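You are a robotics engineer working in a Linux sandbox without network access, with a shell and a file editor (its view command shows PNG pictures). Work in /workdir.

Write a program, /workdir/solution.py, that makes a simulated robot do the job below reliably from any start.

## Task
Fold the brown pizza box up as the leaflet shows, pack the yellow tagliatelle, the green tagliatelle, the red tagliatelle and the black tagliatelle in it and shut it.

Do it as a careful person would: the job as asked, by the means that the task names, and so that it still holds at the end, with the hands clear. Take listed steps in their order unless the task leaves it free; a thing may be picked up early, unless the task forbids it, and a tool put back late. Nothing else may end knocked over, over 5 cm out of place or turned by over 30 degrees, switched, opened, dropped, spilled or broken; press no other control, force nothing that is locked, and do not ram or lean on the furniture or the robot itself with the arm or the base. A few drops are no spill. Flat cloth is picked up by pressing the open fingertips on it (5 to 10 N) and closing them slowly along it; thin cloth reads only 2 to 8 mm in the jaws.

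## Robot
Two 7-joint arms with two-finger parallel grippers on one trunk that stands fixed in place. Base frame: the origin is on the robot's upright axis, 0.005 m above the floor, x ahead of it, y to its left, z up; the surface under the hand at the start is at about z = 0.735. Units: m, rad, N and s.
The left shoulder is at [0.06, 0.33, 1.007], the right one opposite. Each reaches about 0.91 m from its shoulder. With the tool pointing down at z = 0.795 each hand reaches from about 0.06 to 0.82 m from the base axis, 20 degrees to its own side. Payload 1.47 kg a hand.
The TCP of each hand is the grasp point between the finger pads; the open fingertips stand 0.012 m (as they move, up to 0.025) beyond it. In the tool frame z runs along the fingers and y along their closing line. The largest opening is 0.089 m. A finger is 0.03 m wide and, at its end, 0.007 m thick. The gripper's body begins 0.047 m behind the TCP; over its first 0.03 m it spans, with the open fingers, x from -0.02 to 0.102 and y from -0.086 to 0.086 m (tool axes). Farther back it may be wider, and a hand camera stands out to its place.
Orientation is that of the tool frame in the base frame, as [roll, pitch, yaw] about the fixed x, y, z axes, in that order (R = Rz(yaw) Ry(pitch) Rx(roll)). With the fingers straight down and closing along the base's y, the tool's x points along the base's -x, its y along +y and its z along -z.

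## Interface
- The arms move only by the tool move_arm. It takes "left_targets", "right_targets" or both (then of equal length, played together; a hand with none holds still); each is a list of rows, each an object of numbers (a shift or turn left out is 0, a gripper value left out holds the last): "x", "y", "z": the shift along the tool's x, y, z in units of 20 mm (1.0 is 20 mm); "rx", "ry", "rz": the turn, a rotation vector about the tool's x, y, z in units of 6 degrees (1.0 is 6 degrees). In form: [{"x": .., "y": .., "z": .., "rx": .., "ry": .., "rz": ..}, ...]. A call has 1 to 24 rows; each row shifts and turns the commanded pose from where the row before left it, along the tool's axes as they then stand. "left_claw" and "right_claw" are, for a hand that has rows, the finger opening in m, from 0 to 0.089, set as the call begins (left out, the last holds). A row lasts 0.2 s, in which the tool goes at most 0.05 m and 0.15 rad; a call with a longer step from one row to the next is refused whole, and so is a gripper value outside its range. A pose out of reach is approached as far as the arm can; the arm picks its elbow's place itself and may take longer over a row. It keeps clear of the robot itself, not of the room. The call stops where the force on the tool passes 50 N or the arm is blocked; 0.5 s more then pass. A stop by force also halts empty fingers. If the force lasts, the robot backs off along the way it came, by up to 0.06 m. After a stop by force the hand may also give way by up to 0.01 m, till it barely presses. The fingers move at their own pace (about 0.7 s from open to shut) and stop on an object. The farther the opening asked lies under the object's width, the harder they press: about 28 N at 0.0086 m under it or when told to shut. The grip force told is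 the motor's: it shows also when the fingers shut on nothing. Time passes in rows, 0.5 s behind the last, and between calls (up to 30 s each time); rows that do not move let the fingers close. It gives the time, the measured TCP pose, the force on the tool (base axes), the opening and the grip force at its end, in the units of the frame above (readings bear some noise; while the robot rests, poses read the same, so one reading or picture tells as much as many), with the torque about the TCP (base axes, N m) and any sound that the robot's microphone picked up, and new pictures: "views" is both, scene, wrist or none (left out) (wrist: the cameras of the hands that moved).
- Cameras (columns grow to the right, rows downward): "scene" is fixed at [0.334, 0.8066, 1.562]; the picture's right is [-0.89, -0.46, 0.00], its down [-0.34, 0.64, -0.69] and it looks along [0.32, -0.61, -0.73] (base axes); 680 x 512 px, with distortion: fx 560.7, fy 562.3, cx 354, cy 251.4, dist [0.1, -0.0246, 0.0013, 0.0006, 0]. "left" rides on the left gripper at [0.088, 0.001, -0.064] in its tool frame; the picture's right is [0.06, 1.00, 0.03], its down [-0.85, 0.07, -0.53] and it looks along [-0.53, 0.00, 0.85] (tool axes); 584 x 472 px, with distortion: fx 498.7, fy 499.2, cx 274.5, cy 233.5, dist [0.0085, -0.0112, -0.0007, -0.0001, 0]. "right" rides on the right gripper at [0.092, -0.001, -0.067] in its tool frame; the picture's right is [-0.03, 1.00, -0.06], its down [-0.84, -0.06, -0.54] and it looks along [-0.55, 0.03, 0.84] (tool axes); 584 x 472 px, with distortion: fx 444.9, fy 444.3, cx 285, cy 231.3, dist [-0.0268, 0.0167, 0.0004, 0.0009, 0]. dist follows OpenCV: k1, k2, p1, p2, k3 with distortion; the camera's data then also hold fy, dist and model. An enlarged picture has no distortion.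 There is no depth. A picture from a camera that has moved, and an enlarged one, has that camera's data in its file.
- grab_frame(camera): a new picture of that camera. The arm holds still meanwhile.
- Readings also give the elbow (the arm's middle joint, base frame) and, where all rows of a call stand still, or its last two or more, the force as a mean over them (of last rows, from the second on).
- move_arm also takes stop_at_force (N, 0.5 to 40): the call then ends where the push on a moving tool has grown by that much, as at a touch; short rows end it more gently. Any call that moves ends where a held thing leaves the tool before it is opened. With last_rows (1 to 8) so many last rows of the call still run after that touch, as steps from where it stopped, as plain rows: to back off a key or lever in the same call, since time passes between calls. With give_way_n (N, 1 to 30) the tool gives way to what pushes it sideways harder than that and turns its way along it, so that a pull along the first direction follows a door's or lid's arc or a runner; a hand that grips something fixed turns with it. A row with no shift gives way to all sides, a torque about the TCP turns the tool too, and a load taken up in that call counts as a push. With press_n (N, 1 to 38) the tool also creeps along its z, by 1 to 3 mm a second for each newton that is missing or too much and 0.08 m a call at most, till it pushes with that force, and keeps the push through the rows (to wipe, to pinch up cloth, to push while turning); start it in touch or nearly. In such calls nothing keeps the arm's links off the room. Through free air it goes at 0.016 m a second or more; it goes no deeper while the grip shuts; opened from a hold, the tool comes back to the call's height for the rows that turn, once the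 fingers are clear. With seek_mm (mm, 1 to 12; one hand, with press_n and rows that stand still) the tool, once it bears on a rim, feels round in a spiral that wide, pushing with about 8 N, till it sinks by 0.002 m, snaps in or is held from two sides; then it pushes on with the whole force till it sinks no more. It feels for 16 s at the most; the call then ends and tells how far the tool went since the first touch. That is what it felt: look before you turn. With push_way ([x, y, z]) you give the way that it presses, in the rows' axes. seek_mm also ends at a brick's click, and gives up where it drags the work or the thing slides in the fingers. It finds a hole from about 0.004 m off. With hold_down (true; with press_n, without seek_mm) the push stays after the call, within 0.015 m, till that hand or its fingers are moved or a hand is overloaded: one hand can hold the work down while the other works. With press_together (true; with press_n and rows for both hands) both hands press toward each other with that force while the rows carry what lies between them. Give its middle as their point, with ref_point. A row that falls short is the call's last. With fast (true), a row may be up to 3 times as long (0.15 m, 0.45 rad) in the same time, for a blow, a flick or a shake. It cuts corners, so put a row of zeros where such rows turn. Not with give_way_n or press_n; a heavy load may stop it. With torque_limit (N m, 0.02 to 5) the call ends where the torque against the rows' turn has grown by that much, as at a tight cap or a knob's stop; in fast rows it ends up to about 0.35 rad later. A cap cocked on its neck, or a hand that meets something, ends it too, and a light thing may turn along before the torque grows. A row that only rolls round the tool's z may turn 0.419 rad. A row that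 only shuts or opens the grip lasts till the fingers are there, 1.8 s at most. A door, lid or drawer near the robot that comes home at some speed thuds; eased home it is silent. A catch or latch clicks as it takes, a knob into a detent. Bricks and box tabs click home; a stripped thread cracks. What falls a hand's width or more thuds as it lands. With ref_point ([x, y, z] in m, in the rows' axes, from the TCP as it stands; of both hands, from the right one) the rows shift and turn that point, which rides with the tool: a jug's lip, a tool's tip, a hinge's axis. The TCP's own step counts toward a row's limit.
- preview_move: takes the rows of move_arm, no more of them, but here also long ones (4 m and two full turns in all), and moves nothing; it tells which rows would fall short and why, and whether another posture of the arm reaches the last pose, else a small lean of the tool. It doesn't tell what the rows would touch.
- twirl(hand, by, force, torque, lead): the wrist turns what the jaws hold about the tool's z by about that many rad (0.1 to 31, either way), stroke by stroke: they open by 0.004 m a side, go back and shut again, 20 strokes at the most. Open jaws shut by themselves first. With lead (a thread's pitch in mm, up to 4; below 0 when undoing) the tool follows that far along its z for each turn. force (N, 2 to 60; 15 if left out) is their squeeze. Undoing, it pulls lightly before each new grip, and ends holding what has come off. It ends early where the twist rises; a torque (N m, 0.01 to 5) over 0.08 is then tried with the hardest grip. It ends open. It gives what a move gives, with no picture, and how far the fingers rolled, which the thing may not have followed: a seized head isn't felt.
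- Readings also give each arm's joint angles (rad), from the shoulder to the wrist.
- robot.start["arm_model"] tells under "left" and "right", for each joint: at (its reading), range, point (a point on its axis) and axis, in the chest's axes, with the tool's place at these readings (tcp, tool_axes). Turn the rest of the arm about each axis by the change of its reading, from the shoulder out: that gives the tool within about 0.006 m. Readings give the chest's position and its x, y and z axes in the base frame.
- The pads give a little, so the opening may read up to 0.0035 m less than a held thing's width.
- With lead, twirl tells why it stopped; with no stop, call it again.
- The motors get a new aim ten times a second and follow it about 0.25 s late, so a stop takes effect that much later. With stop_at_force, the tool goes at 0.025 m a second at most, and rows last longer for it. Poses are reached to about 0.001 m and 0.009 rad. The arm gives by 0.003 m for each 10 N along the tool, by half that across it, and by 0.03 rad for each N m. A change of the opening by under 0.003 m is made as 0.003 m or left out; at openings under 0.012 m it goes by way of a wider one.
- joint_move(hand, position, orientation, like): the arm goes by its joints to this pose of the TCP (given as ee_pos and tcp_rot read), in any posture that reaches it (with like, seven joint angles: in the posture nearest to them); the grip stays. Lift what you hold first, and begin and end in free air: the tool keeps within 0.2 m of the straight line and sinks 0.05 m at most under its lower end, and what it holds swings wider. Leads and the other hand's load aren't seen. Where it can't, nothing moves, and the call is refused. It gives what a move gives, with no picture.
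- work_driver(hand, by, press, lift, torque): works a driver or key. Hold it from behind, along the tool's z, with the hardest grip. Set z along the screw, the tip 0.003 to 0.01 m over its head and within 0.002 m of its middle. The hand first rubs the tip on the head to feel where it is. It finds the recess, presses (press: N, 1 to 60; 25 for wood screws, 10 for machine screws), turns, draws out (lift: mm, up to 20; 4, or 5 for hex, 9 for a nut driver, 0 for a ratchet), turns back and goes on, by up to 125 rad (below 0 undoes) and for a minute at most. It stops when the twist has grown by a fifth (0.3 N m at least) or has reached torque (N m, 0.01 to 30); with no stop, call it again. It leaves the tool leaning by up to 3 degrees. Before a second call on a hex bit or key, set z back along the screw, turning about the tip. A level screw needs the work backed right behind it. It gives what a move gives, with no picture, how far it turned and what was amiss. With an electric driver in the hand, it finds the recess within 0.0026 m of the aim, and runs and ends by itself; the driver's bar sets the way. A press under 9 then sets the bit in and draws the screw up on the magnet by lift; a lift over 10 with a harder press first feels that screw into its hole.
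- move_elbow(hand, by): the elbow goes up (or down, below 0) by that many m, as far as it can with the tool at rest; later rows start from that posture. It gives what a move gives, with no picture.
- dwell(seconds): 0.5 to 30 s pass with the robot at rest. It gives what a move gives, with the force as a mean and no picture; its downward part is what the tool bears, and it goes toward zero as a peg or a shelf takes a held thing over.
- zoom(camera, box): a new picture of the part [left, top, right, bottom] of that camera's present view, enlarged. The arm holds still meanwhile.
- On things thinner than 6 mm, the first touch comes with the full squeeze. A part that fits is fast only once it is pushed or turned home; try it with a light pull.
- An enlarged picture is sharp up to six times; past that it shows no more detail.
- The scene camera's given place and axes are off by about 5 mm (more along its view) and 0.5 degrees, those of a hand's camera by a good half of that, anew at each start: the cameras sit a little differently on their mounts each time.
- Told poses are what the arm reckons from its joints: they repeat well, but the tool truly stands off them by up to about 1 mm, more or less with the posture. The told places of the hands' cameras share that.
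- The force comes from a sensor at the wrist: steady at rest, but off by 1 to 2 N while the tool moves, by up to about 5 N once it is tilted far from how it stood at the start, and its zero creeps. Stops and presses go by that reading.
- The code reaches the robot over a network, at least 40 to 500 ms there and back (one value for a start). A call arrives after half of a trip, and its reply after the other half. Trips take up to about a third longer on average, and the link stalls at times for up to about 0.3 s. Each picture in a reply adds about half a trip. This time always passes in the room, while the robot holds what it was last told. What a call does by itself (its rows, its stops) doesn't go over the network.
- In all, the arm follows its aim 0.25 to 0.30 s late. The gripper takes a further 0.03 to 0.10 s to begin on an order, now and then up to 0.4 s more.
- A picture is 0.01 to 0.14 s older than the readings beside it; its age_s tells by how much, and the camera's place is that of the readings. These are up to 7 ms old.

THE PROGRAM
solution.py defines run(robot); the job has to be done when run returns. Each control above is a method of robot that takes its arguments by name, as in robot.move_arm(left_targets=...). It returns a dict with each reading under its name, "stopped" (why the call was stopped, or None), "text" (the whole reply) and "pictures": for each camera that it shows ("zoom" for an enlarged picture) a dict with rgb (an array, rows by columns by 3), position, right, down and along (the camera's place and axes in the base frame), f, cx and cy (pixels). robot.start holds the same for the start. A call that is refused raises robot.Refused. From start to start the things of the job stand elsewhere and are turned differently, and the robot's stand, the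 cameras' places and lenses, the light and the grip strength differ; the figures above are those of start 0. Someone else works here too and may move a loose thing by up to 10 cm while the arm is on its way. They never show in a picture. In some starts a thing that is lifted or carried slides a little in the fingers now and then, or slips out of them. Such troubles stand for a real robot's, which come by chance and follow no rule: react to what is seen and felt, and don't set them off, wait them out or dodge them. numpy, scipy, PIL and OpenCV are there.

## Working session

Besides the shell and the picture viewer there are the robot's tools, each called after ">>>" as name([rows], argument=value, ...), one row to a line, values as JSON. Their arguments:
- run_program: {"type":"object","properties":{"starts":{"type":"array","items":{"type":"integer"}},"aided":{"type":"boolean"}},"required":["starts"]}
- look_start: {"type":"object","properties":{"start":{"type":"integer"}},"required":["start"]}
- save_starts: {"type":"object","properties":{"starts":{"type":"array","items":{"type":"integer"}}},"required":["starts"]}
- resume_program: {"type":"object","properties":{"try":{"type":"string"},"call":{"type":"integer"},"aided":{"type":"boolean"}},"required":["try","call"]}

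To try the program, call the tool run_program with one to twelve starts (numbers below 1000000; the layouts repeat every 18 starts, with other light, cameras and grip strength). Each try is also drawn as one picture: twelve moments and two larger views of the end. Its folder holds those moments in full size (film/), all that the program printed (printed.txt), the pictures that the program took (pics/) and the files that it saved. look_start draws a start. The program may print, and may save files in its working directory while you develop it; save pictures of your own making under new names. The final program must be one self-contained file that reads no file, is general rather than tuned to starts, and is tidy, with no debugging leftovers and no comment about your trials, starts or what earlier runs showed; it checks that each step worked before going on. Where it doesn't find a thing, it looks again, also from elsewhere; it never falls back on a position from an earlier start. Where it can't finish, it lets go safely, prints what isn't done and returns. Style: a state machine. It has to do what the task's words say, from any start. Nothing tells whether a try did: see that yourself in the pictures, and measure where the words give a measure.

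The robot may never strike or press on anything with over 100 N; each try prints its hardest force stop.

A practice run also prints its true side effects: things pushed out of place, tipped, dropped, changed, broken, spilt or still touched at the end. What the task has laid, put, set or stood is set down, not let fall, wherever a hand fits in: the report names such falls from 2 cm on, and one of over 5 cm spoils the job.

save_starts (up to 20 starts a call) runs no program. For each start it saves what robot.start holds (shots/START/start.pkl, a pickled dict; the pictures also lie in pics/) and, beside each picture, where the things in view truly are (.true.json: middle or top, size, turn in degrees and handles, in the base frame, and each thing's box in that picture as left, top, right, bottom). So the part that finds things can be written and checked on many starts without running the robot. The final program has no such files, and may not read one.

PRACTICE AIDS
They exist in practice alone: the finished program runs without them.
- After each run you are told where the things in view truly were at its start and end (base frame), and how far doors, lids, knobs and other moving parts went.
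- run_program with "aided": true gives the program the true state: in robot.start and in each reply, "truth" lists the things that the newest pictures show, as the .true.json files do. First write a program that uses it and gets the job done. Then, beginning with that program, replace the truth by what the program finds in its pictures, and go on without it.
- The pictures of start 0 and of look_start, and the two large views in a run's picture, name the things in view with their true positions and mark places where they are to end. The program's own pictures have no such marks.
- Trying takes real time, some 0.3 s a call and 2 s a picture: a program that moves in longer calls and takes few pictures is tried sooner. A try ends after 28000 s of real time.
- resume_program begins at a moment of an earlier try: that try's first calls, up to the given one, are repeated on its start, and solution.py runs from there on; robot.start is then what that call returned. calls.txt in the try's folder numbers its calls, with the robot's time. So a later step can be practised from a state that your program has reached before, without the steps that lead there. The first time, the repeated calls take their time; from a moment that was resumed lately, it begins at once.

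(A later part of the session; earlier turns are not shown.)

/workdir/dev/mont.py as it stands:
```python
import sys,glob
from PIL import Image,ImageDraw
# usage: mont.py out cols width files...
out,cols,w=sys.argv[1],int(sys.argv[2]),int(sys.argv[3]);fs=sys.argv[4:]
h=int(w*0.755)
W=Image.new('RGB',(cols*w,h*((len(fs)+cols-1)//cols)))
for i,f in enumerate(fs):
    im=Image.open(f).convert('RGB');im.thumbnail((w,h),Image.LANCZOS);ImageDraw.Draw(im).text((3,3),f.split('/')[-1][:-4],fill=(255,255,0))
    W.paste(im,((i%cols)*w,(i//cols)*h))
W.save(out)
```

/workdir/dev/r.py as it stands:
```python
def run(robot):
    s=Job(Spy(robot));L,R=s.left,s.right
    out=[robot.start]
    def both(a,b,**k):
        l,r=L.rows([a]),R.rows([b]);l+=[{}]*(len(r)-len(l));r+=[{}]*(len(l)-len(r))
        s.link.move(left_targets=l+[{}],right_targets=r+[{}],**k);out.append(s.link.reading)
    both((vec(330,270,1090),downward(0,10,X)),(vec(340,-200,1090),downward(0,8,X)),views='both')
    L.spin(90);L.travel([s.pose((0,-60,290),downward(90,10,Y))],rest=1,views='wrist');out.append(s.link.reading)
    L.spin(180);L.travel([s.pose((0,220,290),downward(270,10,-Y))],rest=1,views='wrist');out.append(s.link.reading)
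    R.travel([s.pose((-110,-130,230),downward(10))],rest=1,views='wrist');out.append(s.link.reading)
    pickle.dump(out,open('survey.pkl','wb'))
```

>>> run_program(starts=[0,1,2,3,4,5,6,7,8], aided=true)

```text
start 0: the program ran to its end; ended at 13 s after 6 calls; force stops 0; side effects: none; picture: runs/033_start0/film.png
truly, at the start (base frame, m): brown pizza box middle [0.629, 0.198, 0.737], turned -15.0 degrees; tagliatelle middle [0.782, -0.044, 0.748], turned 110.0 degrees; brown pizza box inside top [0.629, 0.2, 0.738], turned -15.0 degrees; tagliatelle middle [0.484, -0.199, 0.748], turned 35.0 degrees; tagliatelle middle [0.632, -0.234, 0.748], turned 165.0 degrees; tagliatelle middle [0.65, -0.148, 0.748], turned -124.0 degrees; brown pizza box left side middle [0.524, 0.226, 0.737], turned to -0.0 degrees (shut 90.0, open 0.0); brown pizza box left front ear middle [0.496, 0.117, 0.737], turned to -0.0 degrees (shut 90.0, open 0.0); brown pizza box left back ear middle [0.553, 0.335, 0.737], turned to 0.0 degrees (shut 90.0, open 0.0); brown pizza box front wall middle [0.6, 0.089, 0.737], turned to -0.0 degrees (shut 90.0, open 0.0); brown pizza box wall top middle [0.592, 0.06, 0.737], turned to -0.0 degrees (shut 90.0, open 0.0); brown pizza box back wall middle [0.658, 0.308, 0.737], turned to -0.0 degrees (shut 90.0, open 0.0); brown pizza box inner wall middle [0.585, 0.031, 0.737], turned to -0.0 degrees (shut 90.0, open 0.0); brown pizza box left lid wing middle [0.592, 0.44, 0.737], turned to 0.0 degrees (shut 90.0, open 0.0); brown pizza box right side middle [0.734, 0.17, 0.737], turned to -0.0 degrees (shut 90.0, open 0.0); brown pizza box right front ear middle [0.705, 0.062, 0.737], turned to -0.0 degrees (shut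 90.0, open 0.0)
truly, at the end (base frame, m): brown pizza box middle [0.629, 0.198, 0.737], turned -15.0 degrees; tagliatelle middle [0.782, -0.044, 0.748], turned 110.0 degrees; brown pizza box inside top [0.629, 0.2, 0.738], turned -15.0 degrees; tagliatelle middle [0.484, -0.199, 0.748], turned 35.0 degrees; tagliatelle middle [0.632, -0.234, 0.748], turned 165.0 degrees; tagliatelle middle [0.65, -0.148, 0.748], turned -124.0 degrees; brown pizza box left front ear middle [0.496, 0.117, 0.737], turned to -0.0 degrees (shut 90.0, open 0.0); brown pizza box wall top middle [0.592, 0.06, 0.737], turned to -0.0 degrees (shut 90.0, open 0.0); brown pizza box front wall middle [0.6, 0.089, 0.737], turned to -0.0 degrees (shut 90.0, open 0.0); brown pizza box inner wall middle [0.585, 0.031, 0.737], turned to -0.0 degrees (shut 90.0, open 0.0); brown pizza box left side middle [0.524, 0.226, 0.737], turned to -0.0 degrees (shut 90.0, open 0.0); brown pizza box lid middle [0.686, 0.412, 0.737], turned to 0.0 degrees (shut 90.0, open 0.0); brown pizza box right lid wing middle [0.781, 0.39, 0.737], turned to 0.0 degrees (shut 90.0, open 0.0); brown pizza box left lid wing middle [0.592, 0.44, 0.737], turned to 0.0 degrees (shut 90.0, open 0.0); brown pizza box back wall middle [0.658, 0.308, 0.737], turned to -0.0 degrees (shut 90.0, open 0.0); brown pizza box lid flap middle [0.712, 0.512, 0.737], turned to 0.0 degrees (shut 90.0, open 0.0)
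truly, parts that move: brown pizza box left side turns from 90 (shut) to 0 (open) degrees: -0 at the start, -0 to -0 on the way, -0 at the end; brown pizza box left front ear turns from 90 (shut) to 0 (open) degrees: -0 at the start, -0 to -0 on the way, -0 at the end; brown pizza box left back ear turns from 90 (shut) to 0 (open) degrees: 0 at the start, 0 to 0 on the way, 0 at the end; brown pizza box front wall turns from 90 (shut) to 0 (open) degrees: -0 at the start, -0 to -0 on the way, -0 at the end; brown pizza box wall top turns from 90 (shut) to 0 (open) degrees: -0 at the start, -0 to -0 on the way, -0 at the end; brown pizza box back wall turns from 90 (shut) to 0 (open) degrees: -0 at the start, -0 to -0 on the way, -0 at the end; brown pizza box inner wall turns from 90 (shut) to 0 (open) degrees: -0 at the start, -0 to -0 on the way, -0 at the end; brown pizza box left lid wing turns from 90 (shut) to 0 (open) degrees: 0 at the start, 0 to 0 on the way, 0 at the end

start 1: the program ran to its end; ended at 14 s after 6 calls; force stops 0; side effects: none; picture: runs/033_start1/film.png
truly, at the start (base frame, m): brown pizza box middle [0.544, 0.11, 0.744], turned 20.0 degrees; tagliatelle middle [0.538, -0.153, 0.755], turned -131.0 degrees; brown pizza box inside top [0.543, 0.111, 0.745], turned 20.0 degrees; tagliatelle middle [0.704, -0.163, 0.755], turned 91.0 degrees; tagliatelle middle [0.55, -0.369, 0.755], turned 77.0 degrees; tagliatelle middle [0.63, -0.305, 0.755], turned -145.0 degrees; brown pizza box left side middle [0.442, 0.073, 0.744], turned to 0.0 degrees (shut 90.0, open 0.0); brown pizza box left front ear middle [0.48, -0.033, 0.744], turned to -0.0 degrees (shut 90.0, open 0.0); brown pizza box left back ear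 middle [0.404, 0.179, 0.744], turned to 0.0 degrees (shut 90.0, open 0.0); chilli oil bottle middle [0.596, -0.53, 0.843], turned 82.0 degrees; brown pizza box front wall middle [0.582, 0.003, 0.744], turned to -0.0 degrees (shut 90.0, open 0.0); brown pizza box back wall middle [0.506, 0.216, 0.744], turned to -0.0 degrees (shut 90.0, open 0.0); brown pizza box wall top middle [0.592, -0.025, 0.744], turned to -0.0 degrees (shut 90.0, open 0.0); brown pizza box inner wall middle [0.602, -0.053, 0.744], turned to -0.0 degrees (shut 90.0, open 0.0); brown pizza box left lid wing middle [0.376, 0.288, 0.744], turned to -0.0 degrees (shut 90.0, open 0.0); brown pizza box right side middle [0.646, 0.146, 0.744], turned to -0.0 degrees (shut 90.0, open 0.0)
truly, at the end (base frame, m): brown pizza box middle [0.544, 0.11, 0.744], turned 20.0 degrees; tagliatelle middle [0.538, -0.153, 0.755], turned -131.0 degrees; brown pizza box inside top [0.543, 0.111, 0.745], turned 20.0 degrees; tagliatelle middle [0.704, -0.163, 0.755], turned 91.0 degrees; tagliatelle middle [0.55, -0.369, 0.755], turned 77.0 degrees; tagliatelle middle [0.63, -0.305, 0.755], turned -145.0 degrees; brown pizza box left front ear middle [0.48, -0.033, 0.744], turned to -0.0 degrees (shut 90.0, open 0.0); brown pizza box wall top middle [0.592, -0.025, 0.744], turned to -0.0 degrees (shut 90.0, open 0.0); brown pizza box front wall middle [0.582, 0.003, 0.744], turned to -0.0 degrees (shut 90.0, open 0.0); brown pizza box inner wall middle [0.602, -0.053, 0.744], turned to -0.0 degrees (shut 90.0, open 0.0); brown pizza box left side middle [0.442, 0.073, 0.744], turned to 0.0 degrees (shut 90.0, open 0.0); brown pizza box lid middle [0.469, 0.318, 0.744], turned to 0.0 degrees (shut 90.0, open 0.0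); brown pizza box left lid wing middle [0.376, 0.288, 0.744], turned to -0.0 degrees (shut 90.0, open 0.0); brown pizza box right lid wing middle [0.56, 0.354, 0.744], turned to 0.0 degrees (shut 90.0, open 0.0); brown pizza box back wall middle [0.506, 0.216, 0.744], turned to -0.0 degrees (shut 90.0, open 0.0); brown pizza box lid flap middle [0.434, 0.415, 0.744], turned to 0.0 degrees (shut 90.0, open 0.0)
truly, parts that move: brown pizza box left side turns from 90 (shut) to 0 (open) degrees: 0 at the start, 0 to 0 on the way, 0 at the end; brown pizza box left front ear turns from 90 (shut) to 0 (open) degrees: -0 at the start, -0 to -0 on the way, -0 at the end; brown pizza box left back ear turns from 90 (shut) to 0 (open) degrees: 0 at the start, 0 to 0 on the way, 0 at the end; brown pizza box front wall turns from 90 (shut) to 0 (open) degrees: -0 at the start, -0 to -0 on the way, -0 at the end; brown pizza box back wall turns from 90 (shut) to 0 (open) degrees: -0 at the start, -0 to -0 on the way, -0 at the end; brown pizza box wall top turns from 90 (shut) to 0 (open) degrees: -0 at the start, -0 to -0 on the way, -0 at the end; brown pizza box inner wall turns from 90 (shut) to 0 (open) degrees: -0 at the start, -0 to -0 on the way, -0 at the end; brown pizza box left lid wing turns from 90 (shut) to 0 (open) degrees: -0 at the start, -0 to -0 on the way, -0 at the end

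start 2: the program ran to its end; ended at 14 s after 6 calls; force stops 0; side effects: none; picture: runs/033_start2/film.png
truly, at the start (base frame, m): brown pizza box middle [0.604, 0.055, 0.75], turned -28.0 degrees; tagliatelle middle [0.722, -0.119, 0.762], turned 56.0 degrees; brown pizza box inside top [0.605, 0.056, 0.752], turned -28.0 degrees; tagliatelle middle [0.499, -0.39, 0.762], turned -109.0 degrees; tagliatelle middle [0.536, -0.2, 0.762], turned -117.0 degrees; tagliatelle middle [0.79, -0.236, 0.762], turned 18.0 degrees; brown pizza box left side middle [0.509, 0.105, 0.75], turned to -0.0 degrees (shut 90.0, open 0.0); brown pizza box left front ear middle [0.456, 0.006, 0.75], turned to -0.0 degrees (shut 90.0, open 0.0); brown pizza box left back ear middle [0.562, 0.205, 0.75], turned to 0.0 degrees (shut 90.0, open 0.0); brown pizza box front wall middle [0.551, -0.046, 0.75], turned to -0.0 degrees (shut 90.0, open 0.0); brown pizza box wall top middle [0.537, -0.072, 0.75], turned to -0.0 degrees (shut 90.0, open 0.0); brown pizza box inner wall middle [0.523, -0.098, 0.75], turned to -0.0 degrees (shut 90.0, open 0.0); brown pizza box back wall middle [0.657, 0.155, 0.75], turned to -0.0 degrees (shut 90.0, open 0.0); pink salt vial middle [0.499, -0.513, 0.804], turned 72.0 degrees; brown pizza box right side middle [0.7, 0.004, 0.75], turned to -0.0 degrees (shut 90.0, open 0.0); brown pizza box right front ear middle [0.647, -0.095, 0.75], turned to -0.0 degrees (shut 90.0, open 0.0)
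truly, at the end (base frame, m): brown pizza box middle [0.604, 0.055, 0.75], turned -28.0 degrees; tagliatelle middle [0.722, -0.119, 0.762], turned 56.0 degrees; brown pizza box inside top [0.605, 0.056, 0.752], turned -28.0 degrees; tagliatelle middle [0.536, -0.2, 0.762], turned -117.0 degrees; tagliatelle middle [0.79, -0.236, 0.762], turned 18.0 degrees; brown pizza box left front ear middle [0.456, 0.006, 0.75], turned to -0.0 degrees (shut 90.0, open 0.0); brown pizza box wall top middle [0.537, -0.072, 0.75], turned to -0.0 degrees (shut 90.0, open 0.0); brown pizza box front wall middle [0.551, -0.046, 0.75], turned to -0.0 degrees (shut 90.0, open 0.0); brown pizza box inner wall middle [0.523, -0.098, 0.75], turned to -0.0 degrees (shut 90.0, open 0.0); brown pizza box left side middle [0.509, 0.105, 0.75], turned to -0.0 degrees (shut 90.0, open 0.0); brown pizza box lid middle [0.708, 0.25, 0.75], turned to 0.0 degrees (shut 90.0, open 0.0); brown pizza box right lid wing middle [0.796, 0.207, 0.75], turned to 0.0 degrees (shut 90.0, open 0.0); brown pizza box left lid wing middle [0.623, 0.299, 0.75], turned to 0.0 degrees (shut 90.0, open 0.0); brown pizza box back wall middle [0.657, 0.155, 0.75], turned to -0.0 degrees (shut 90.0, open 0.0); brown pizza box lid flap middle [0.756, 0.341, 0.75], turned to 0.0 degrees (shut 90.0, open 0.0); brown pizza box right front ear middle [0.647, -0.095, 0.75], turned to -0.0 degrees (shut 90.0, open 0.0)
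truly, parts that move: brown pizza box left side turns from 90 (shut) to 0 (open) degrees: -0 at the start, -0 to -0 on the way, -0 at the end; brown pizza box left front ear turns from 90 (shut) to 0 (open) degrees: -0 at the start, -0 to -0 on the way, -0 at the end; brown pizza box left back ear turns from 90 (shut) to 0 (open) degrees: 0 at the start, 0 to 0 on the way, 0 at the end; brown pizza box front wall turns from 90 (shut) to 0 (open) degrees: -0 at the start, -0 to -0 on the way, -0 at the end; brown pizza box wall top turns from 90 (shut) to 0 (open) degrees: -0 at the start, -0 to -0 on the way, -0 at the end; brown pizza box inner wall turns from 90 (shut) to 0 (open) degrees: -0 at the start, -0 to -0 on the way, -0 at the end; brown pizza box back wall turns from 90 (shut) to 0 (open) degrees: -0 at the start, -0 to -0 on the way, -0 at the end; brown pizza box right side turns from 90 (shut) to 0 (open) degrees: -0 at the start, -0 to -0 on the way, -0 at the end

start 3: the program ran to its end; ended at 13 s after 6 calls; force stops 0; side effects: none; picture: runs/033_start3/film.png
truly, at the start (base frame, m): brown pizza box middle [0.606, 0.094, 0.743], turned 16.0 degrees; tagliatelle middle [0.729, -0.275, 0.755], turned -160.0 degrees; brown pizza box inside top [0.605, 0.095, 0.745], turned 16.0 degrees; tagliatelle middle [0.605, -0.296, 0.755], turned -48.0 degrees; tagliatelle middle [0.68, -0.174, 0.755], turned -74.0 degrees; tagliatelle middle [0.537, -0.193, 0.755], turned -28.0 degrees; brown pizza box left back ear middle [0.47, 0.171, 0.743], turned to 0.0 degrees (shut 90.0, open 0.0); brown pizza box left side middle [0.502, 0.063, 0.743], turned to 0.0 degrees (shut 90.0, open 0.0); brown pizza box back wall middle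 [0.574, 0.202, 0.743], turned to -0.0 degrees (shut 90.0, open 0.0); brown pizza box left lid wing middle [0.448, 0.281, 0.743], turned to 0.0 degrees (shut 90.0, open 0.0); herb oil bottle middle [0.674, -0.41, 0.842], turned -115.0 degrees; brown pizza box left front ear middle [0.534, -0.045, 0.743], turned to -0.0 degrees (shut 90.0, open 0.0); brown pizza box lid middle [0.543, 0.306, 0.743], turned to -0.0 degrees (shut 90.0, open 0.0); brown pizza box front wall middle [0.638, -0.015, 0.743], turned to -0.0 degrees (shut 90.0, open 0.0); brown pizza box right back ear middle [0.677, 0.232, 0.743], turned to 0.0 degrees (shut 90.0, open 0.0); brown pizza box wall top middle [0.646, -0.044, 0.743], turned to -0.0 degrees (shut 90.0, open 0.0)
truly, at the end (base frame, m): brown pizza box middle [0.606, 0.094, 0.743], turned 16.0 degrees; brown pizza box inside top [0.605, 0.095, 0.745], turned 16.0 degrees; tagliatelle middle [0.68, -0.174, 0.755], turned -74.0 degrees; tagliatelle middle [0.537, -0.193, 0.755], turned -28.0 degrees; brown pizza box left front ear middle [0.534, -0.045, 0.743], turned to -0.0 degrees (shut 90.0, open 0.0); brown pizza box wall top middle [0.646, -0.044, 0.743], turned to -0.0 degrees (shut 90.0, open 0.0); brown pizza box front wall middle [0.638, -0.015, 0.743], turned to -0.0 degrees (shut 90.0, open 0.0); brown pizza box inner wall middle [0.654, -0.072, 0.743], turned to -0.0 degrees (shut 90.0, open 0.0); brown pizza box left side middle [0.502, 0.063, 0.743], turned to 0.0 degrees (shut 90.0, open 0.0); brown pizza box lid middle [0.543, 0.306, 0.743], turned to -0.0 degrees (shut 90.0, open 0.0); brown pizza box right lid wing middle [0.636, 0.337, 0.743], turned to 0.0 degrees (shut 90.0, open 0.0); brown pizza box left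 lid wing middle [0.448, 0.281, 0.743], turned to 0.0 degrees (shut 90.0, open 0.0); brown pizza box back wall middle [0.574, 0.202, 0.743], turned to -0.0 degrees (shut 90.0, open 0.0); brown pizza box lid flap middle [0.514, 0.405, 0.743], turned to 0.0 degrees (shut 90.0, open 0.0); brown pizza box right front ear middle [0.741, 0.016, 0.743], turned to -0.0 degrees (shut 90.0, open 0.0); brown pizza box right back ear middle [0.677, 0.232, 0.743], turned to 0.0 degrees (shut 90.0, open 0.0)
truly, parts that move: brown pizza box left back ear turns from 90 (shut) to 0 (open) degrees: 0 at the start, 0 to 0 on the way, 0 at the end; brown pizza box left side turns from 90 (shut) to 0 (open) degrees: 0 at the start, 0 to 0 on the way, 0 at the end; brown pizza box back wall turns from 90 (shut) to 0 (open) degrees: -0 at the start, -0 to -0 on the way, -0 at the end; brown pizza box left lid wing turns from 90 (shut) to 0 (open) degrees: 0 at the start, 0 to 0 on the way, 0 at the end; brown pizza box left front ear turns from 90 (shut) to 0 (open) degrees: -0 at the start, -0 to -0 on the way, -0 at the end; brown pizza box lid turns from 90 (shut) to 0 (open) degrees: -0 at the start, -0 to -0 on the way, -0 at the end; brown pizza box front wall turns from 90 (shut) to 0 (open) degrees: -0 at the start, -0 to -0 on the way, -0 at the end; brown pizza box right back ear turns from 90 (shut) to 0 (open) degrees: 0 at the start, 0 to 0 on the way, 0 at the end

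start 4: the program ran to its end; ended at 13 s after 6 calls; force stops 0; side effects: none; picture: runs/033_start4/film.png
truly, at the start (base frame, m): brown pizza box middle [0.61, 0.265, 0.74], turned 29.0 degrees; tagliatelle middle [0.6, -0.186, 0.752], turned 76.0 degrees; brown pizza box inside top [0.609, 0.266, 0.742], turned 29.0 degrees; tagliatelle middle [0.681, -0.094, 0.752], turned -146.0 degrees; tagliatelle middle [0.57, 0.007, 0.752], turned 27.0 degrees; tagliatelle middle [0.799, -0.108, 0.752], turned -153.0 degrees; brown pizza box left back ear middle [0.461, 0.311, 0.74], turned to 0.0 degrees (shut 90.0, open 0.0); brown pizza box left side middle [0.515, 0.213, 0.74], turned to 0.0 degrees (shut 90.0, open 0.0); brown pizza box left lid wing middle [0.416, 0.415, 0.74], turned to 0.0 degrees (shut 90.0, open 0.0); brown pizza box back wall middle [0.555, 0.364, 0.74], turned to -0.0 degrees (shut 90.0, open 0.0); yellow salt vial middle [0.68, -0.29, 0.794], turned -80.0 degrees; brown pizza box left front ear middle [0.569, 0.114, 0.74], turned to -0.0 degrees (shut 90.0, open 0.0); brown pizza box lid middle [0.503, 0.459, 0.74], turned to -0.0 degrees (shut 90.0, open 0.0); brown pizza box front wall middle [0.664, 0.166, 0.74], turned to -0.0 degrees (shut 90.0, open 0.0); brown pizza box right back ear middle [0.65, 0.416, 0.74], turned to 0.0 degrees (shut 90.0, open 0.0); brown pizza box wall top middle [0.679, 0.139, 0.74], turned to -0.0 degrees (shut 90.0, open 0.0)
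truly, at the end (base frame, m): brown pizza box middle [0.61, 0.265, 0.74], turned 29.0 degrees; tagliatelle middle [0.6, -0.186, 0.752], turned 76.0 degrees; brown pizza box inside top [0.609, 0.266, 0.742], turned 29.0 degrees; tagliatelle middle [0.681, -0.094, 0.752], turned -146.0 degrees; tagliatelle middle [0.57, 0.007, 0.752], turned 27.0 degrees; brown pizza box left front ear middle [0.569, 0.114, 0.74], turned to -0.0 degrees (shut 90.0, open 0.0); brown pizza box wall top middle [0.679, 0.139, 0.74], turned to -0.0 degrees (shut 90.0, open 0.0); brown pizza box front wall middle [0.664, 0.166, 0.74], turned to -0.0 degrees (shut 90.0, open 0.0); brown pizza box inner wall middle [0.693, 0.114, 0.74], turned to -0.0 degrees (shut 90.0, open 0.0); brown pizza box left side middle [0.515, 0.213, 0.74], turned to 0.0 degrees (shut 90.0, open 0.0); brown pizza box lid middle [0.503, 0.459, 0.74], turned to -0.0 degrees (shut 90.0, open 0.0); brown pizza box right lid wing middle [0.587, 0.509, 0.74], turned to 0.0 degrees (shut 90.0, open 0.0); brown pizza box left lid wing middle [0.416, 0.415, 0.74], turned to 0.0 degrees (shut 90.0, open 0.0); brown pizza box back wall middle [0.555, 0.364, 0.74], turned to -0.0 degrees (shut 90.0, open 0.0); brown pizza box lid flap middle [0.453, 0.549, 0.74], turned to 0.0 degrees (shut 90.0, open 0.0); brown pizza box right front ear middle [0.759, 0.218, 0.74], turned to -0.0 degrees (shut 90.0, open 0.0)
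truly, parts that move: brown pizza box left back ear turns from 90 (shut) to 0 (open) degrees: 0 at the start, 0 to 0 on the way, 0 at the end; brown pizza box left side turns from 90 (shut) to 0 (open) degrees: 0 at the start, 0 to 0 on the way, 0 at the end; brown pizza box left lid wing turns from 90 (shut) to 0 (open) degrees: 0 at the start, 0 to 0 on the way, 0 at the end; brown pizza box back wall turns from 90 (shut) to 0 (open) degrees: -0 at the start, -0 to -0 on the way, -0 at the end; brown pizza box left front ear turns from 90 (shut) to 0 (open) degrees: -0 at the start, -0 to -0 on the way, -0 at the end; brown pizza box lid turns from 90 (shut) to 0 (open) degrees: -0 at the start, -0 to -0 on the way, -0 at the end; brown pizza box front wall turns from 90 (shut) to 0 (open) degrees: -0 at the start, -0 to -0 on the way, -0 at the end; brown pizza box right back ear turns from 90 (shut) to 0 (open) degrees: 0 at the start, 0 to 0 on the way, 0 at the end

start 5: the program ran to its end; ended at 13 s after 6 calls; force stops 0; side effects: none; picture: runs/033_start5/film.png
truly, at the start (base frame, m): brown pizza box middle [0.506, 0.111, 0.743], turned 4.0 degrees; tagliatelle middle [0.606, -0.122, 0.755], turned -168.0 degrees; brown pizza box inside top [0.506, 0.113, 0.744], turned 4.0 degrees; tagliatelle middle [0.66, -0.338, 0.755], turned 7.0 degrees; tagliatelle middle [0.719, -0.097, 0.755], turned 76.0 degrees; tagliatelle middle [0.727, -0.189, 0.755], turned -147.0 degrees; brown pizza box right back ear middle [0.605, 0.231, 0.743], turned to 0.0 degrees (shut 90.0, open 0.0); brown pizza box back wall middle [0.497, 0.224, 0.743], turned to -0.0 degrees (shut 90.0, open 0.0); brown pizza box right side middle [0.614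, 0.119, 0.743], turned to -0.0 degrees (shut 90.0, open 0.0); brown pizza box right lid wing middle [0.586, 0.342, 0.743], turned to 0.0 degrees (shut 90.0, open 0.0); brown pizza box lid middle [0.489, 0.332, 0.743], turned to 0.0 degrees (shut 90.0, open 0.0); brown pizza box left back ear middle [0.389, 0.215, 0.743], turned to 0.0 degrees (shut 90.0, open 0.0); brown pizza box left side middle [0.398, 0.103, 0.743], turned to -0.0 degrees (shut 90.0, open 0.0); brown pizza box right front ear middle [0.622, 0.007, 0.743], turned to -0.0 degrees (shut 90.0, open 0.0); brown pizza box inner wall middle [0.519, -0.061, 0.743], turned to -0.0 degrees (shut 90.0, open 0.0); brown pizza box left lid wing middle [0.391, 0.327, 0.743], turned to 0.0 degrees (shut 90.0, open 0.0)
truly, at the end (base frame, m): brown pizza box middle [0.506, 0.111, 0.743], turned 4.0 degrees; tagliatelle middle [0.606, -0.122, 0.755], turned -168.0 degrees; brown pizza box inside top [0.506, 0.113, 0.744], turned 4.0 degrees; tagliatelle middle [0.719, -0.097, 0.755], turned 76.0 degrees; tagliatelle middle [0.727, -0.189, 0.755], turned -147.0 degrees; brown pizza box left front ear middle [0.407, -0.01, 0.743], turned to -0.0 degrees (shut 90.0, open 0.0); brown pizza box wall top middle [0.517, -0.032, 0.743], turned to -0.0 degrees (shut 90.0, open 0.0); brown pizza box front wall middle [0.514, -0.002, 0.743], turned to -0.0 degrees (shut 90.0, open 0.0); brown pizza box inner wall middle [0.519, -0.061, 0.743], turned to -0.0 degrees (shut 90.0, open 0.0); brown pizza box left side middle [0.398, 0.103, 0.743], turned to -0.0 degrees (shut 90.0, open 0.0); brown pizza box lid middle [0.489, 0.332, 0.743], turned to 0.0 degrees (shut 90.0, open 0.0); brown pizza box right lid wing middle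 [0.586, 0.342, 0.743], turned to 0.0 degrees (shut 90.0, open 0.0); brown pizza box left lid wing middle [0.391, 0.327, 0.743], turned to 0.0 degrees (shut 90.0, open 0.0); brown pizza box back wall middle [0.497, 0.224, 0.743], turned to -0.0 degrees (shut 90.0, open 0.0); brown pizza box lid flap middle [0.481, 0.435, 0.743], turned to 0.0 degrees (shut 90.0, open 0.0); brown pizza box right front ear middle [0.622, 0.007, 0.743], turned to -0.0 degrees (shut 90.0, open 0.0)
truly, parts that move: brown pizza box right back ear turns from 90 (shut) to 0 (open) degrees: 0 at the start, 0 to 0 on the way, 0 at the end; brown pizza box back wall turns from 90 (shut) to 0 (open) degrees: -0 at the start, -0 to -0 on the way, -0 at the end; brown pizza box right side turns from 90 (shut) to 0 (open) degrees: -0 at the start, -0 to -0 on the way, -0 at the end; brown pizza box right lid wing turns from 90 (shut) to 0 (open) degrees: 0 at the start, 0 to 0 on the way, 0 at the end; brown pizza box lid turns from 90 (shut) to 0 (open) degrees: 0 at the start, 0 to 0 on the way, 0 at the end; brown pizza box left back ear turns from 90 (shut) to 0 (open) degrees: 0 at the start, 0 to 0 on the way, 0 at the end; brown pizza box left side turns from 90 (shut) to 0 (open) degrees: -0 at the start, -0 to -0 on the way, -0 at the end; brown pizza box right front ear turns from 90 (shut) to 0 (open) degrees: -0 at the start, -0 to -0 on the way, -0 at the end

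start 6: the program ran to its end; ended at 14 s after 6 calls; force stops 0; side effects: none; picture: runs/033_start6/film.png
truly, at the start (base frame, m): brown pizza box middle [0.558, 0.108, 0.738], turned 11.0 degrees; tagliatelle middle [0.506, -0.27, 0.748], turned -106.0 degrees; brown pizza box inside top [0.558, 0.11, 0.739], turned 11.0 degrees; tagliatelle middle [0.435, -0.095, 0.748], turned -33.0 degrees; tagliatelle middle [0.491, -0.141, 0.748], turned -178.0 degrees; tagliatelle middle [0.674, -0.159, 0.748], turned -96.0 degrees; brown pizza box left side middle [0.452, 0.088, 0.738], turned to -0.0 degrees (shut 90.0, open 0.0); brown pizza box left back ear middle [0.431, 0.198, 0.738], turned to 0.0 degrees (shut 90.0, open 0.0); brown pizza box back wall middle [0.536, 0.22, 0.738], turned to -0.0 degrees (shut 90.0, open 0.0); tumbler middle [0.491, -0.45, 0.782], turned 110.0 degrees; brown pizza box left front ear middle [0.473, -0.023, 0.738], turned to -0.0 degrees (shut 90.0, open 0.0); brown pizza box front wall middle [0.58, -0.003, 0.738], turned to -0.0 degrees (shut 90.0, open 0.0); brown pizza box left lid wing middle [0.419, 0.31, 0.738], turned to 0.0 degrees (shut 90.0, open 0.0); brown pizza box inner wall middle [0.591, -0.061, 0.738], turned to -0.0 degrees (shut 90.0, open 0.0); brown pizza box wall top middle [0.585, -0.032, 0.738], turned to -0.0 degrees (shut 90.0, open 0.0); brown pizza box lid middle [0.516, 0.326, 0.738], turned to 0.0 degrees (shut 90.0, open 0.0)
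truly, at the end (base frame, m): brown pizza box middle [0.558, 0.108, 0.738], turned 11.0 degrees; tagliatelle middle [0.506, -0.27, 0.748], turned -106.0 degrees; brown pizza box inside top [0.558, 0.11, 0.739], turned 11.0 degrees; tagliatelle middle [0.435, -0.095, 0.748], turned -33.0 degrees; tagliatelle middle [0.491, -0.141, 0.748], turned -178.0 degrees; tagliatelle middle [0.674, -0.159, 0.748], turned -96.0 degrees; brown pizza box left front ear middle [0.473, -0.023, 0.738], turned to -0.0 degrees (shut 90.0, open 0.0); brown pizza box wall top middle [0.585, -0.032, 0.738], turned to -0.0 degrees (shut 90.0, open 0.0); brown pizza box front wall middle [0.58, -0.003, 0.738], turned to -0.0 degrees (shut 90.0, open 0.0); brown pizza box inner wall middle [0.591, -0.061, 0.738], turned to -0.0 degrees (shut 90.0, open 0.0); brown pizza box left side middle [0.452, 0.088, 0.738], turned to -0.0 degrees (shut 90.0, open 0.0); brown pizza box lid middle [0.516, 0.326, 0.738], turned to 0.0 degrees (shut 90.0, open 0.0); brown pizza box right lid wing middle [0.611, 0.348, 0.738], turned to 0.0 degrees (shut 90.0, open 0.0); brown pizza box left lid wing middle [0.419, 0.31, 0.738], turned to 0.0 degrees (shut 90.0, open 0.0); brown pizza box back wall middle [0.536, 0.22, 0.738], turned to -0.0 degrees (shut 90.0, open 0.0); brown pizza box lid flap middle [0.496, 0.427, 0.738], turned to 0.0 degrees (shut 90.0, open 0.0)
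truly, parts that move: brown pizza box left side turns from 90 (shut) to 0 (open) degrees: -0 at the start, -0 to -0 on the way, -0 at the end; brown pizza box left back ear turns from 90 (shut) to 0 (open) degrees: 0 at the start, 0 to 0 on the way, 0 at the end; brown pizza box back wall turns from 90 (shut) to 0 (open) degrees: -0 at the start, -0 to -0 on the way, -0 at the end; brown pizza box left front ear turns from 90 (shut) to 0 (open) degrees: -0 at the start, -0 to -0 on the way, -0 at the end; brown pizza box front wall turns from 90 (shut) to 0 (open) degrees: -0 at the start, -0 to -0 on the way, -0 at the end; brown pizza box left lid wing turns from 90 (shut) to 0 (open) degrees: 0 at the start, 0 to 0 on the way, 0 at the end; brown pizza box inner wall turns from 90 (shut) to 0 (open) degrees: -0 at the start, -0 to -0 on the way, -0 at the end; brown pizza box wall top turns from 90 (shut) to 0 (open) degrees: -0 at the start, -0 to -0 on the way, -0 at the end

start 7: the program ran to its end; ended at 14 s after 6 calls; force stops 0; side effects: none; picture: runs/033_start7/film.png
truly, at the start (base frame, m): brown pizza box middle [0.502, 0.117, 0.736], turned 21.0 degrees; tagliatelle middle [0.445, -0.412, 0.747], turned 85.0 degrees; brown pizza box inside top [0.501, 0.119, 0.737], turned 21.0 degrees; tagliatelle middle [0.543, -0.268, 0.747], turned 114.0 degrees; tagliatelle middle [0.523, -0.202, 0.747], turned -39.0 degrees; tagliatelle middle [0.42, -0.135, 0.747], turned 63.0 degrees; brown pizza box front wall middle [0.542, 0.011, 0.736], turned to -0.0 degrees (shut 90.0, open 0.0); brown pizza box wall top middle [0.553, -0.017, 0.736], turned to -0.0 degrees (shut 90.0, open 0.0); brown pizza box inner wall middle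 [0.563, -0.044, 0.736], turned to -0.0 degrees (shut 90.0, open 0.0); black salt vial middle [0.587, -0.449, 0.789], turned 49.0 degrees; brown pizza box right front ear middle [0.643, 0.05, 0.736], turned to -0.0 degrees (shut 90.0, open 0.0); brown pizza box left front ear middle [0.441, -0.027, 0.736], turned to -0.0 degrees (shut 90.0, open 0.0); brown pizza box right side middle [0.603, 0.156, 0.736], turned to -0.0 degrees (shut 90.0, open 0.0); brown pizza box left side middle [0.401, 0.078, 0.736], turned to -0.0 degrees (shut 90.0, open 0.0); red salt vial middle [0.484, -0.547, 0.789], turned 156.0 degrees; pizza box leaflet middle [0.828, 0.086, 0.867], turned -74.0 degrees
truly, at the end (base frame, m): brown pizza box middle [0.502, 0.117, 0.736], turned 21.0 degrees; brown pizza box inside top [0.501, 0.119, 0.737], turned 21.0 degrees; tagliatelle middle [0.543, -0.268, 0.747], turned 114.0 degrees; tagliatelle middle [0.523, -0.202, 0.747], turned -39.0 degrees; tagliatelle middle [0.42, -0.135, 0.747], turned 63.0 degrees; brown pizza box left front ear middle [0.441, -0.027, 0.736], turned to -0.0 degrees (shut 90.0, open 0.0); brown pizza box wall top middle [0.553, -0.017, 0.736], turned to -0.0 degrees (shut 90.0, open 0.0); brown pizza box front wall middle [0.542, 0.011, 0.736], turned to -0.0 degrees (shut 90.0, open 0.0); brown pizza box inner wall middle [0.563, -0.044, 0.736], turned to -0.0 degrees (shut 90.0, open 0.0); brown pizza box left side middle [0.401, 0.078, 0.736], turned to -0.0 degrees (shut 90.0, open 0.0); brown pizza box lid middle [0.423, 0.324, 0.736], turned to -0.0 degrees (shut 90.0, open 0.0); brown pizza box right lid wing middle [0.513, 0.362, 0.736], turned to 0.0 degrees (shut 90.0, open 0.0); brown pizza box left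 lid wing middle [0.33, 0.292, 0.736], turned to 0.0 degrees (shut 90.0, open 0.0); brown pizza box back wall middle [0.461, 0.223, 0.736], turned to -0.0 degrees (shut 90.0, open 0.0); brown pizza box lid flap middle [0.386, 0.42, 0.736], turned to 0.0 degrees (shut 90.0, open 0.0); brown pizza box right front ear middle [0.643, 0.05, 0.736], turned to -0.0 degrees (shut 90.0, open 0.0)
truly, parts that move: brown pizza box front wall turns from 90 (shut) to 0 (open) degrees: -0 at the start, -0 to -0 on the way, -0 at the end; brown pizza box wall top turns from 90 (shut) to 0 (open) degrees: -0 at the start, -0 to -0 on the way, -0 at the end; brown pizza box inner wall turns from 90 (shut) to 0 (open) degrees: -0 at the start, -0 to -0 on the way, -0 at the end; brown pizza box right front ear turns from 90 (shut) to 0 (open) degrees: -0 at the start, -0 to -0 on the way, -0 at the end; brown pizza box left front ear turns from 90 (shut) to 0 (open) degrees: -0 at the start, -0 to -0 on the way, -0 at the end; brown pizza box right side turns from 90 (shut) to 0 (open) degrees: -0 at the start, -0 to -0 on the way, -0 at the end; brown pizza box left side turns from 90 (shut) to 0 (open) degrees: -0 at the start, -0 to -0 on the way, -0 at the end; brown pizza box left lid wing turns from 90 (shut) to 0 (open) degrees: 0 at the start, 0 to 0 on the way, 0 at the end

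start 8: the program ran to its end; ended at 14 s after 6 calls; force stops 0; side effects: none; picture: runs/033_start8/film.png
truly, at the start (base frame, m): brown pizza box middle [0.529, 0.171, 0.736], turned 4.0 degrees; tagliatelle middle [0.634, -0.276, 0.748], turned -1.0 degrees; brown pizza box inside top [0.528, 0.172, 0.738], turned 4.0 degrees; tagliatelle middle [0.815, -0.207, 0.748], turned -60.0 degrees; tagliatelle middle [0.73, -0.077, 0.748], turned -120.0 degrees; tagliatelle middle [0.64, -0.145, 0.748], turned 172.0 degrees; brown pizza box left side middle [0.421, 0.163, 0.736], turned to -0.0 degrees (shut 90.0, open 0.0); brown pizza box left front ear middle [0.429, 0.05, 0.736], turned to -0.0 degrees (shut 90.0, open 0.0); brown pizza box left back ear middle [0.413, 0.275, 0.736], turned to 0.0 degrees (shut 90.0, open 0.0); brown pizza box front wall middle [0.537, 0.058, 0.736], turned to -0.0 degrees (shut 90.0, open 0.0); brown pizza box wall top middle [0.539, 0.028, 0.736], turned to -0.0 degrees (shut 90.0, open 0.0); brown pizza box back wall middle [0.52, 0.284, 0.736], turned to -0.0 degrees (shut 90.0, open 0.0); brown pizza box inner wall middle [0.541, -0.002, 0.736], turned to -0.0 degrees (shut 90.0, open 0.0); brown pizza box right side middle [0.636, 0.179, 0.736], turned to -0.0 degrees (shut 90.0, open 0.0); brown pizza box right front ear middle [0.645, 0.066, 0.736], turned to -0.0 degrees (shut 90.0, open 0.0); brown pizza box right back ear middle [0.628, 0.291, 0.736], turned to 0.0 degrees (shut 90.0, open 0.0)
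truly, at the end (base frame, m): brown pizza box middle [0.529, 0.171, 0.736], turned 4.0 degrees; tagliatelle middle [0.634, -0.276, 0.748], turned -1.0 degrees; brown pizza box inside top [0.528, 0.172, 0.738], turned 4.0 degrees; tagliatelle middle [0.815, -0.207, 0.748], turned -60.0 degrees; tagliatelle middle [0.73, -0.077, 0.748], turned -120.0 degrees; tagliatelle middle [0.64, -0.145, 0.748], turned 172.0 degrees; brown pizza box left front ear middle [0.429, 0.05, 0.736], turned to -0.0 degrees (shut 90.0, open 0.0); brown pizza box wall top middle [0.539, 0.028, 0.736], turned to -0.0 degrees (shut 90.0, open 0.0); brown pizza box front wall middle [0.537, 0.058, 0.736], turned to -0.0 degrees (shut 90.0, open 0.0); brown pizza box inner wall middle [0.541, -0.002, 0.736], turned to -0.0 degrees (shut 90.0, open 0.0); brown pizza box left side middle [0.421, 0.163, 0.736], turned to -0.0 degrees (shut 90.0, open 0.0); brown pizza box lid middle [0.512, 0.391, 0.736], turned to 0.0 degrees (shut 90.0, open 0.0); brown pizza box right lid wing middle [0.609, 0.402, 0.736], turned to 0.0 degrees (shut 90.0, open 0.0); brown pizza box left lid wing middle [0.415, 0.388, 0.736], turned to 0.0 degrees (shut 90.0, open 0.0); brown pizza box back wall middle [0.52, 0.284, 0.736], turned to -0.0 degrees (shut 90.0, open 0.0); brown pizza box lid flap middle [0.505, 0.494, 0.736], turned to 0.0 degrees (shut 90.0, open 0.0)
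truly, parts that move: brown pizza box left side turns from 90 (shut) to 0 (open) degrees: -0 at the start, -0 to -0 on the way, -0 at the end; brown pizza box left front ear turns from 90 (shut) to 0 (open) degrees: -0 at the start, -0 to -0 on the way, -0 at the end; brown pizza box left back ear turns from 90 (shut) to 0 (open) degrees: 0 at the start, 0 to 0 on the way, 0 at the end; brown pizza box front wall turns from 90 (shut) to 0 (open) degrees: -0 at the start, -0 to -0 on the way, -0 at the end; brown pizza box wall top turns from 90 (shut) to 0 (open) degrees: -0 at the start, -0 to -0 on the way, -0 at the end; brown pizza box back wall turns from 90 (shut) to 0 (open) degrees: -0 at the start, -0 to -0 on the way, -0 at the end; brown pizza box inner wall turns from 90 (shut) to 0 (open) degrees: -0 at the start, -0 to -0 on the way, -0 at the end; brown pizza box right side turns from 90 (shut) to 0 (open) degrees: -0 at the start, -0 to -0 on the way, -0 at the end
```

```bash
cd /workdir; ls runs | tail -9; cat runs/03[3-9]*/log.txt runs/04*/log.txt; ls runs/033*/pics; free -g | head -2
```

```text
033_start0
033_start1
033_start2
033_start3
033_start4
033_start5
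033_start6
033_start7
033_start8
runs/033_start0/pics:
000_left.json
000_left.png
000_right.json
000_right.png
000_scene.json
000_scene.png
001_left.json
001_left.png
001_right.json
001_right.png
001_scene.json
001_scene.png
003_left.json
003_left.png
006_left.json
006_left.png
007_right.json
007_right.png

runs/033_start1/pics:
000_left.json
000_left.png
000_right.json
000_right.png
000_scene.json
000_scene.png
001_left.json
001_left.png
001_right.json
001_right.png
001_scene.json
001_scene.png
003_left.json
003_left.png
006_left.json
006_left.png
007_right.json
007_right.png

runs/033_start2/pics:
000_left.json
000_left.png
000_right.json
000_right.png
000_scene.json
000_scene.png
001_left.json
001_left.png
001_right.json
001_right.png
001_scene.json
001_scene.png
003_left.json
003_left.png
006_left.json
006_left.png
007_right.json
007_right.png

runs/033_start3/pics:
000_left.json
000_left.png
000_right.json
000_right.png
000_scene.json
000_scene.png
001_left.json
001_left.png
001_right.json
001_right.png
001_scene.json
001_scene.png
003_left.json
003_left.png
006_left.json
006_left.png
007_right.json
007_right.png

runs/033_start4/pics:
000_left.json
000_left.png
000_right.json
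000_right.png
000_scene.json
000_scene.png
001_left.json
001_left.png
001_right.json
001_right.png
001_scene.json
001_scene.png
003_left.json
003_left.png
006_left.json
006_left.png
007_right.json
007_right.png

runs/033_start5/pics:
000_left.json
000_left.png
000_right.json
000_right.png
000_scene.json
000_scene.png
001_left.json
001_left.png
001_right.json
001_right.png
001_scene.json
001_scene.png
003_left.json
003_left.png
006_left.json
006_left.png
007_right.json
007_right.png

runs/033_start6/pics:
000_left.json
000_left.png
000_right.json
000_right.png
000_scene.json
000_scene.png
001_left.json
001_left.png
001_right.json
001_right.png
001_scene.json
001_scene.png
003_left.json
003_left.png
006_left.json
006_left.png
007_right.json
007_right.png

runs/033_start7/pics:
000_left.json
000_left.png
000_right.json
000_right.png
000_scene.json
000_scene.png
001_left.json
001_left.png
001_right.json
001_right.png
001_scene.json
001_scene.png
003_left.json
003_left.png
006_left.json
006_left.png
007_right.json
007_right.png

runs/033_start8/pics:
000_left.json
000_left.png
000_right.json
000_right.png
000_scene.json
000_scene.png
001_left.json
001_left.png
001_right.json
001_right.png
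001_scene.json
001_scene.png
003_left.json
003_left.png
006_left.json
006_left.png
007_right.json
007_right.png
               total        used        free      shared  buff/cache   available
Mem:               3           0           3           0           0           3cat: 'runs/04*/log.txt': No such file or directory
```

```bash
cd /workdir && cp dev/r.py dev/r_survey.py
python3 dev/mont.py tmp/m.png 5 380 $(for i in 2 4 6 7; do for n in 001_left 001_right 003_left 006_left 007_right; do echo runs/033_start$i/pics/$n.png; done; done)
```

```text
(no output)
```

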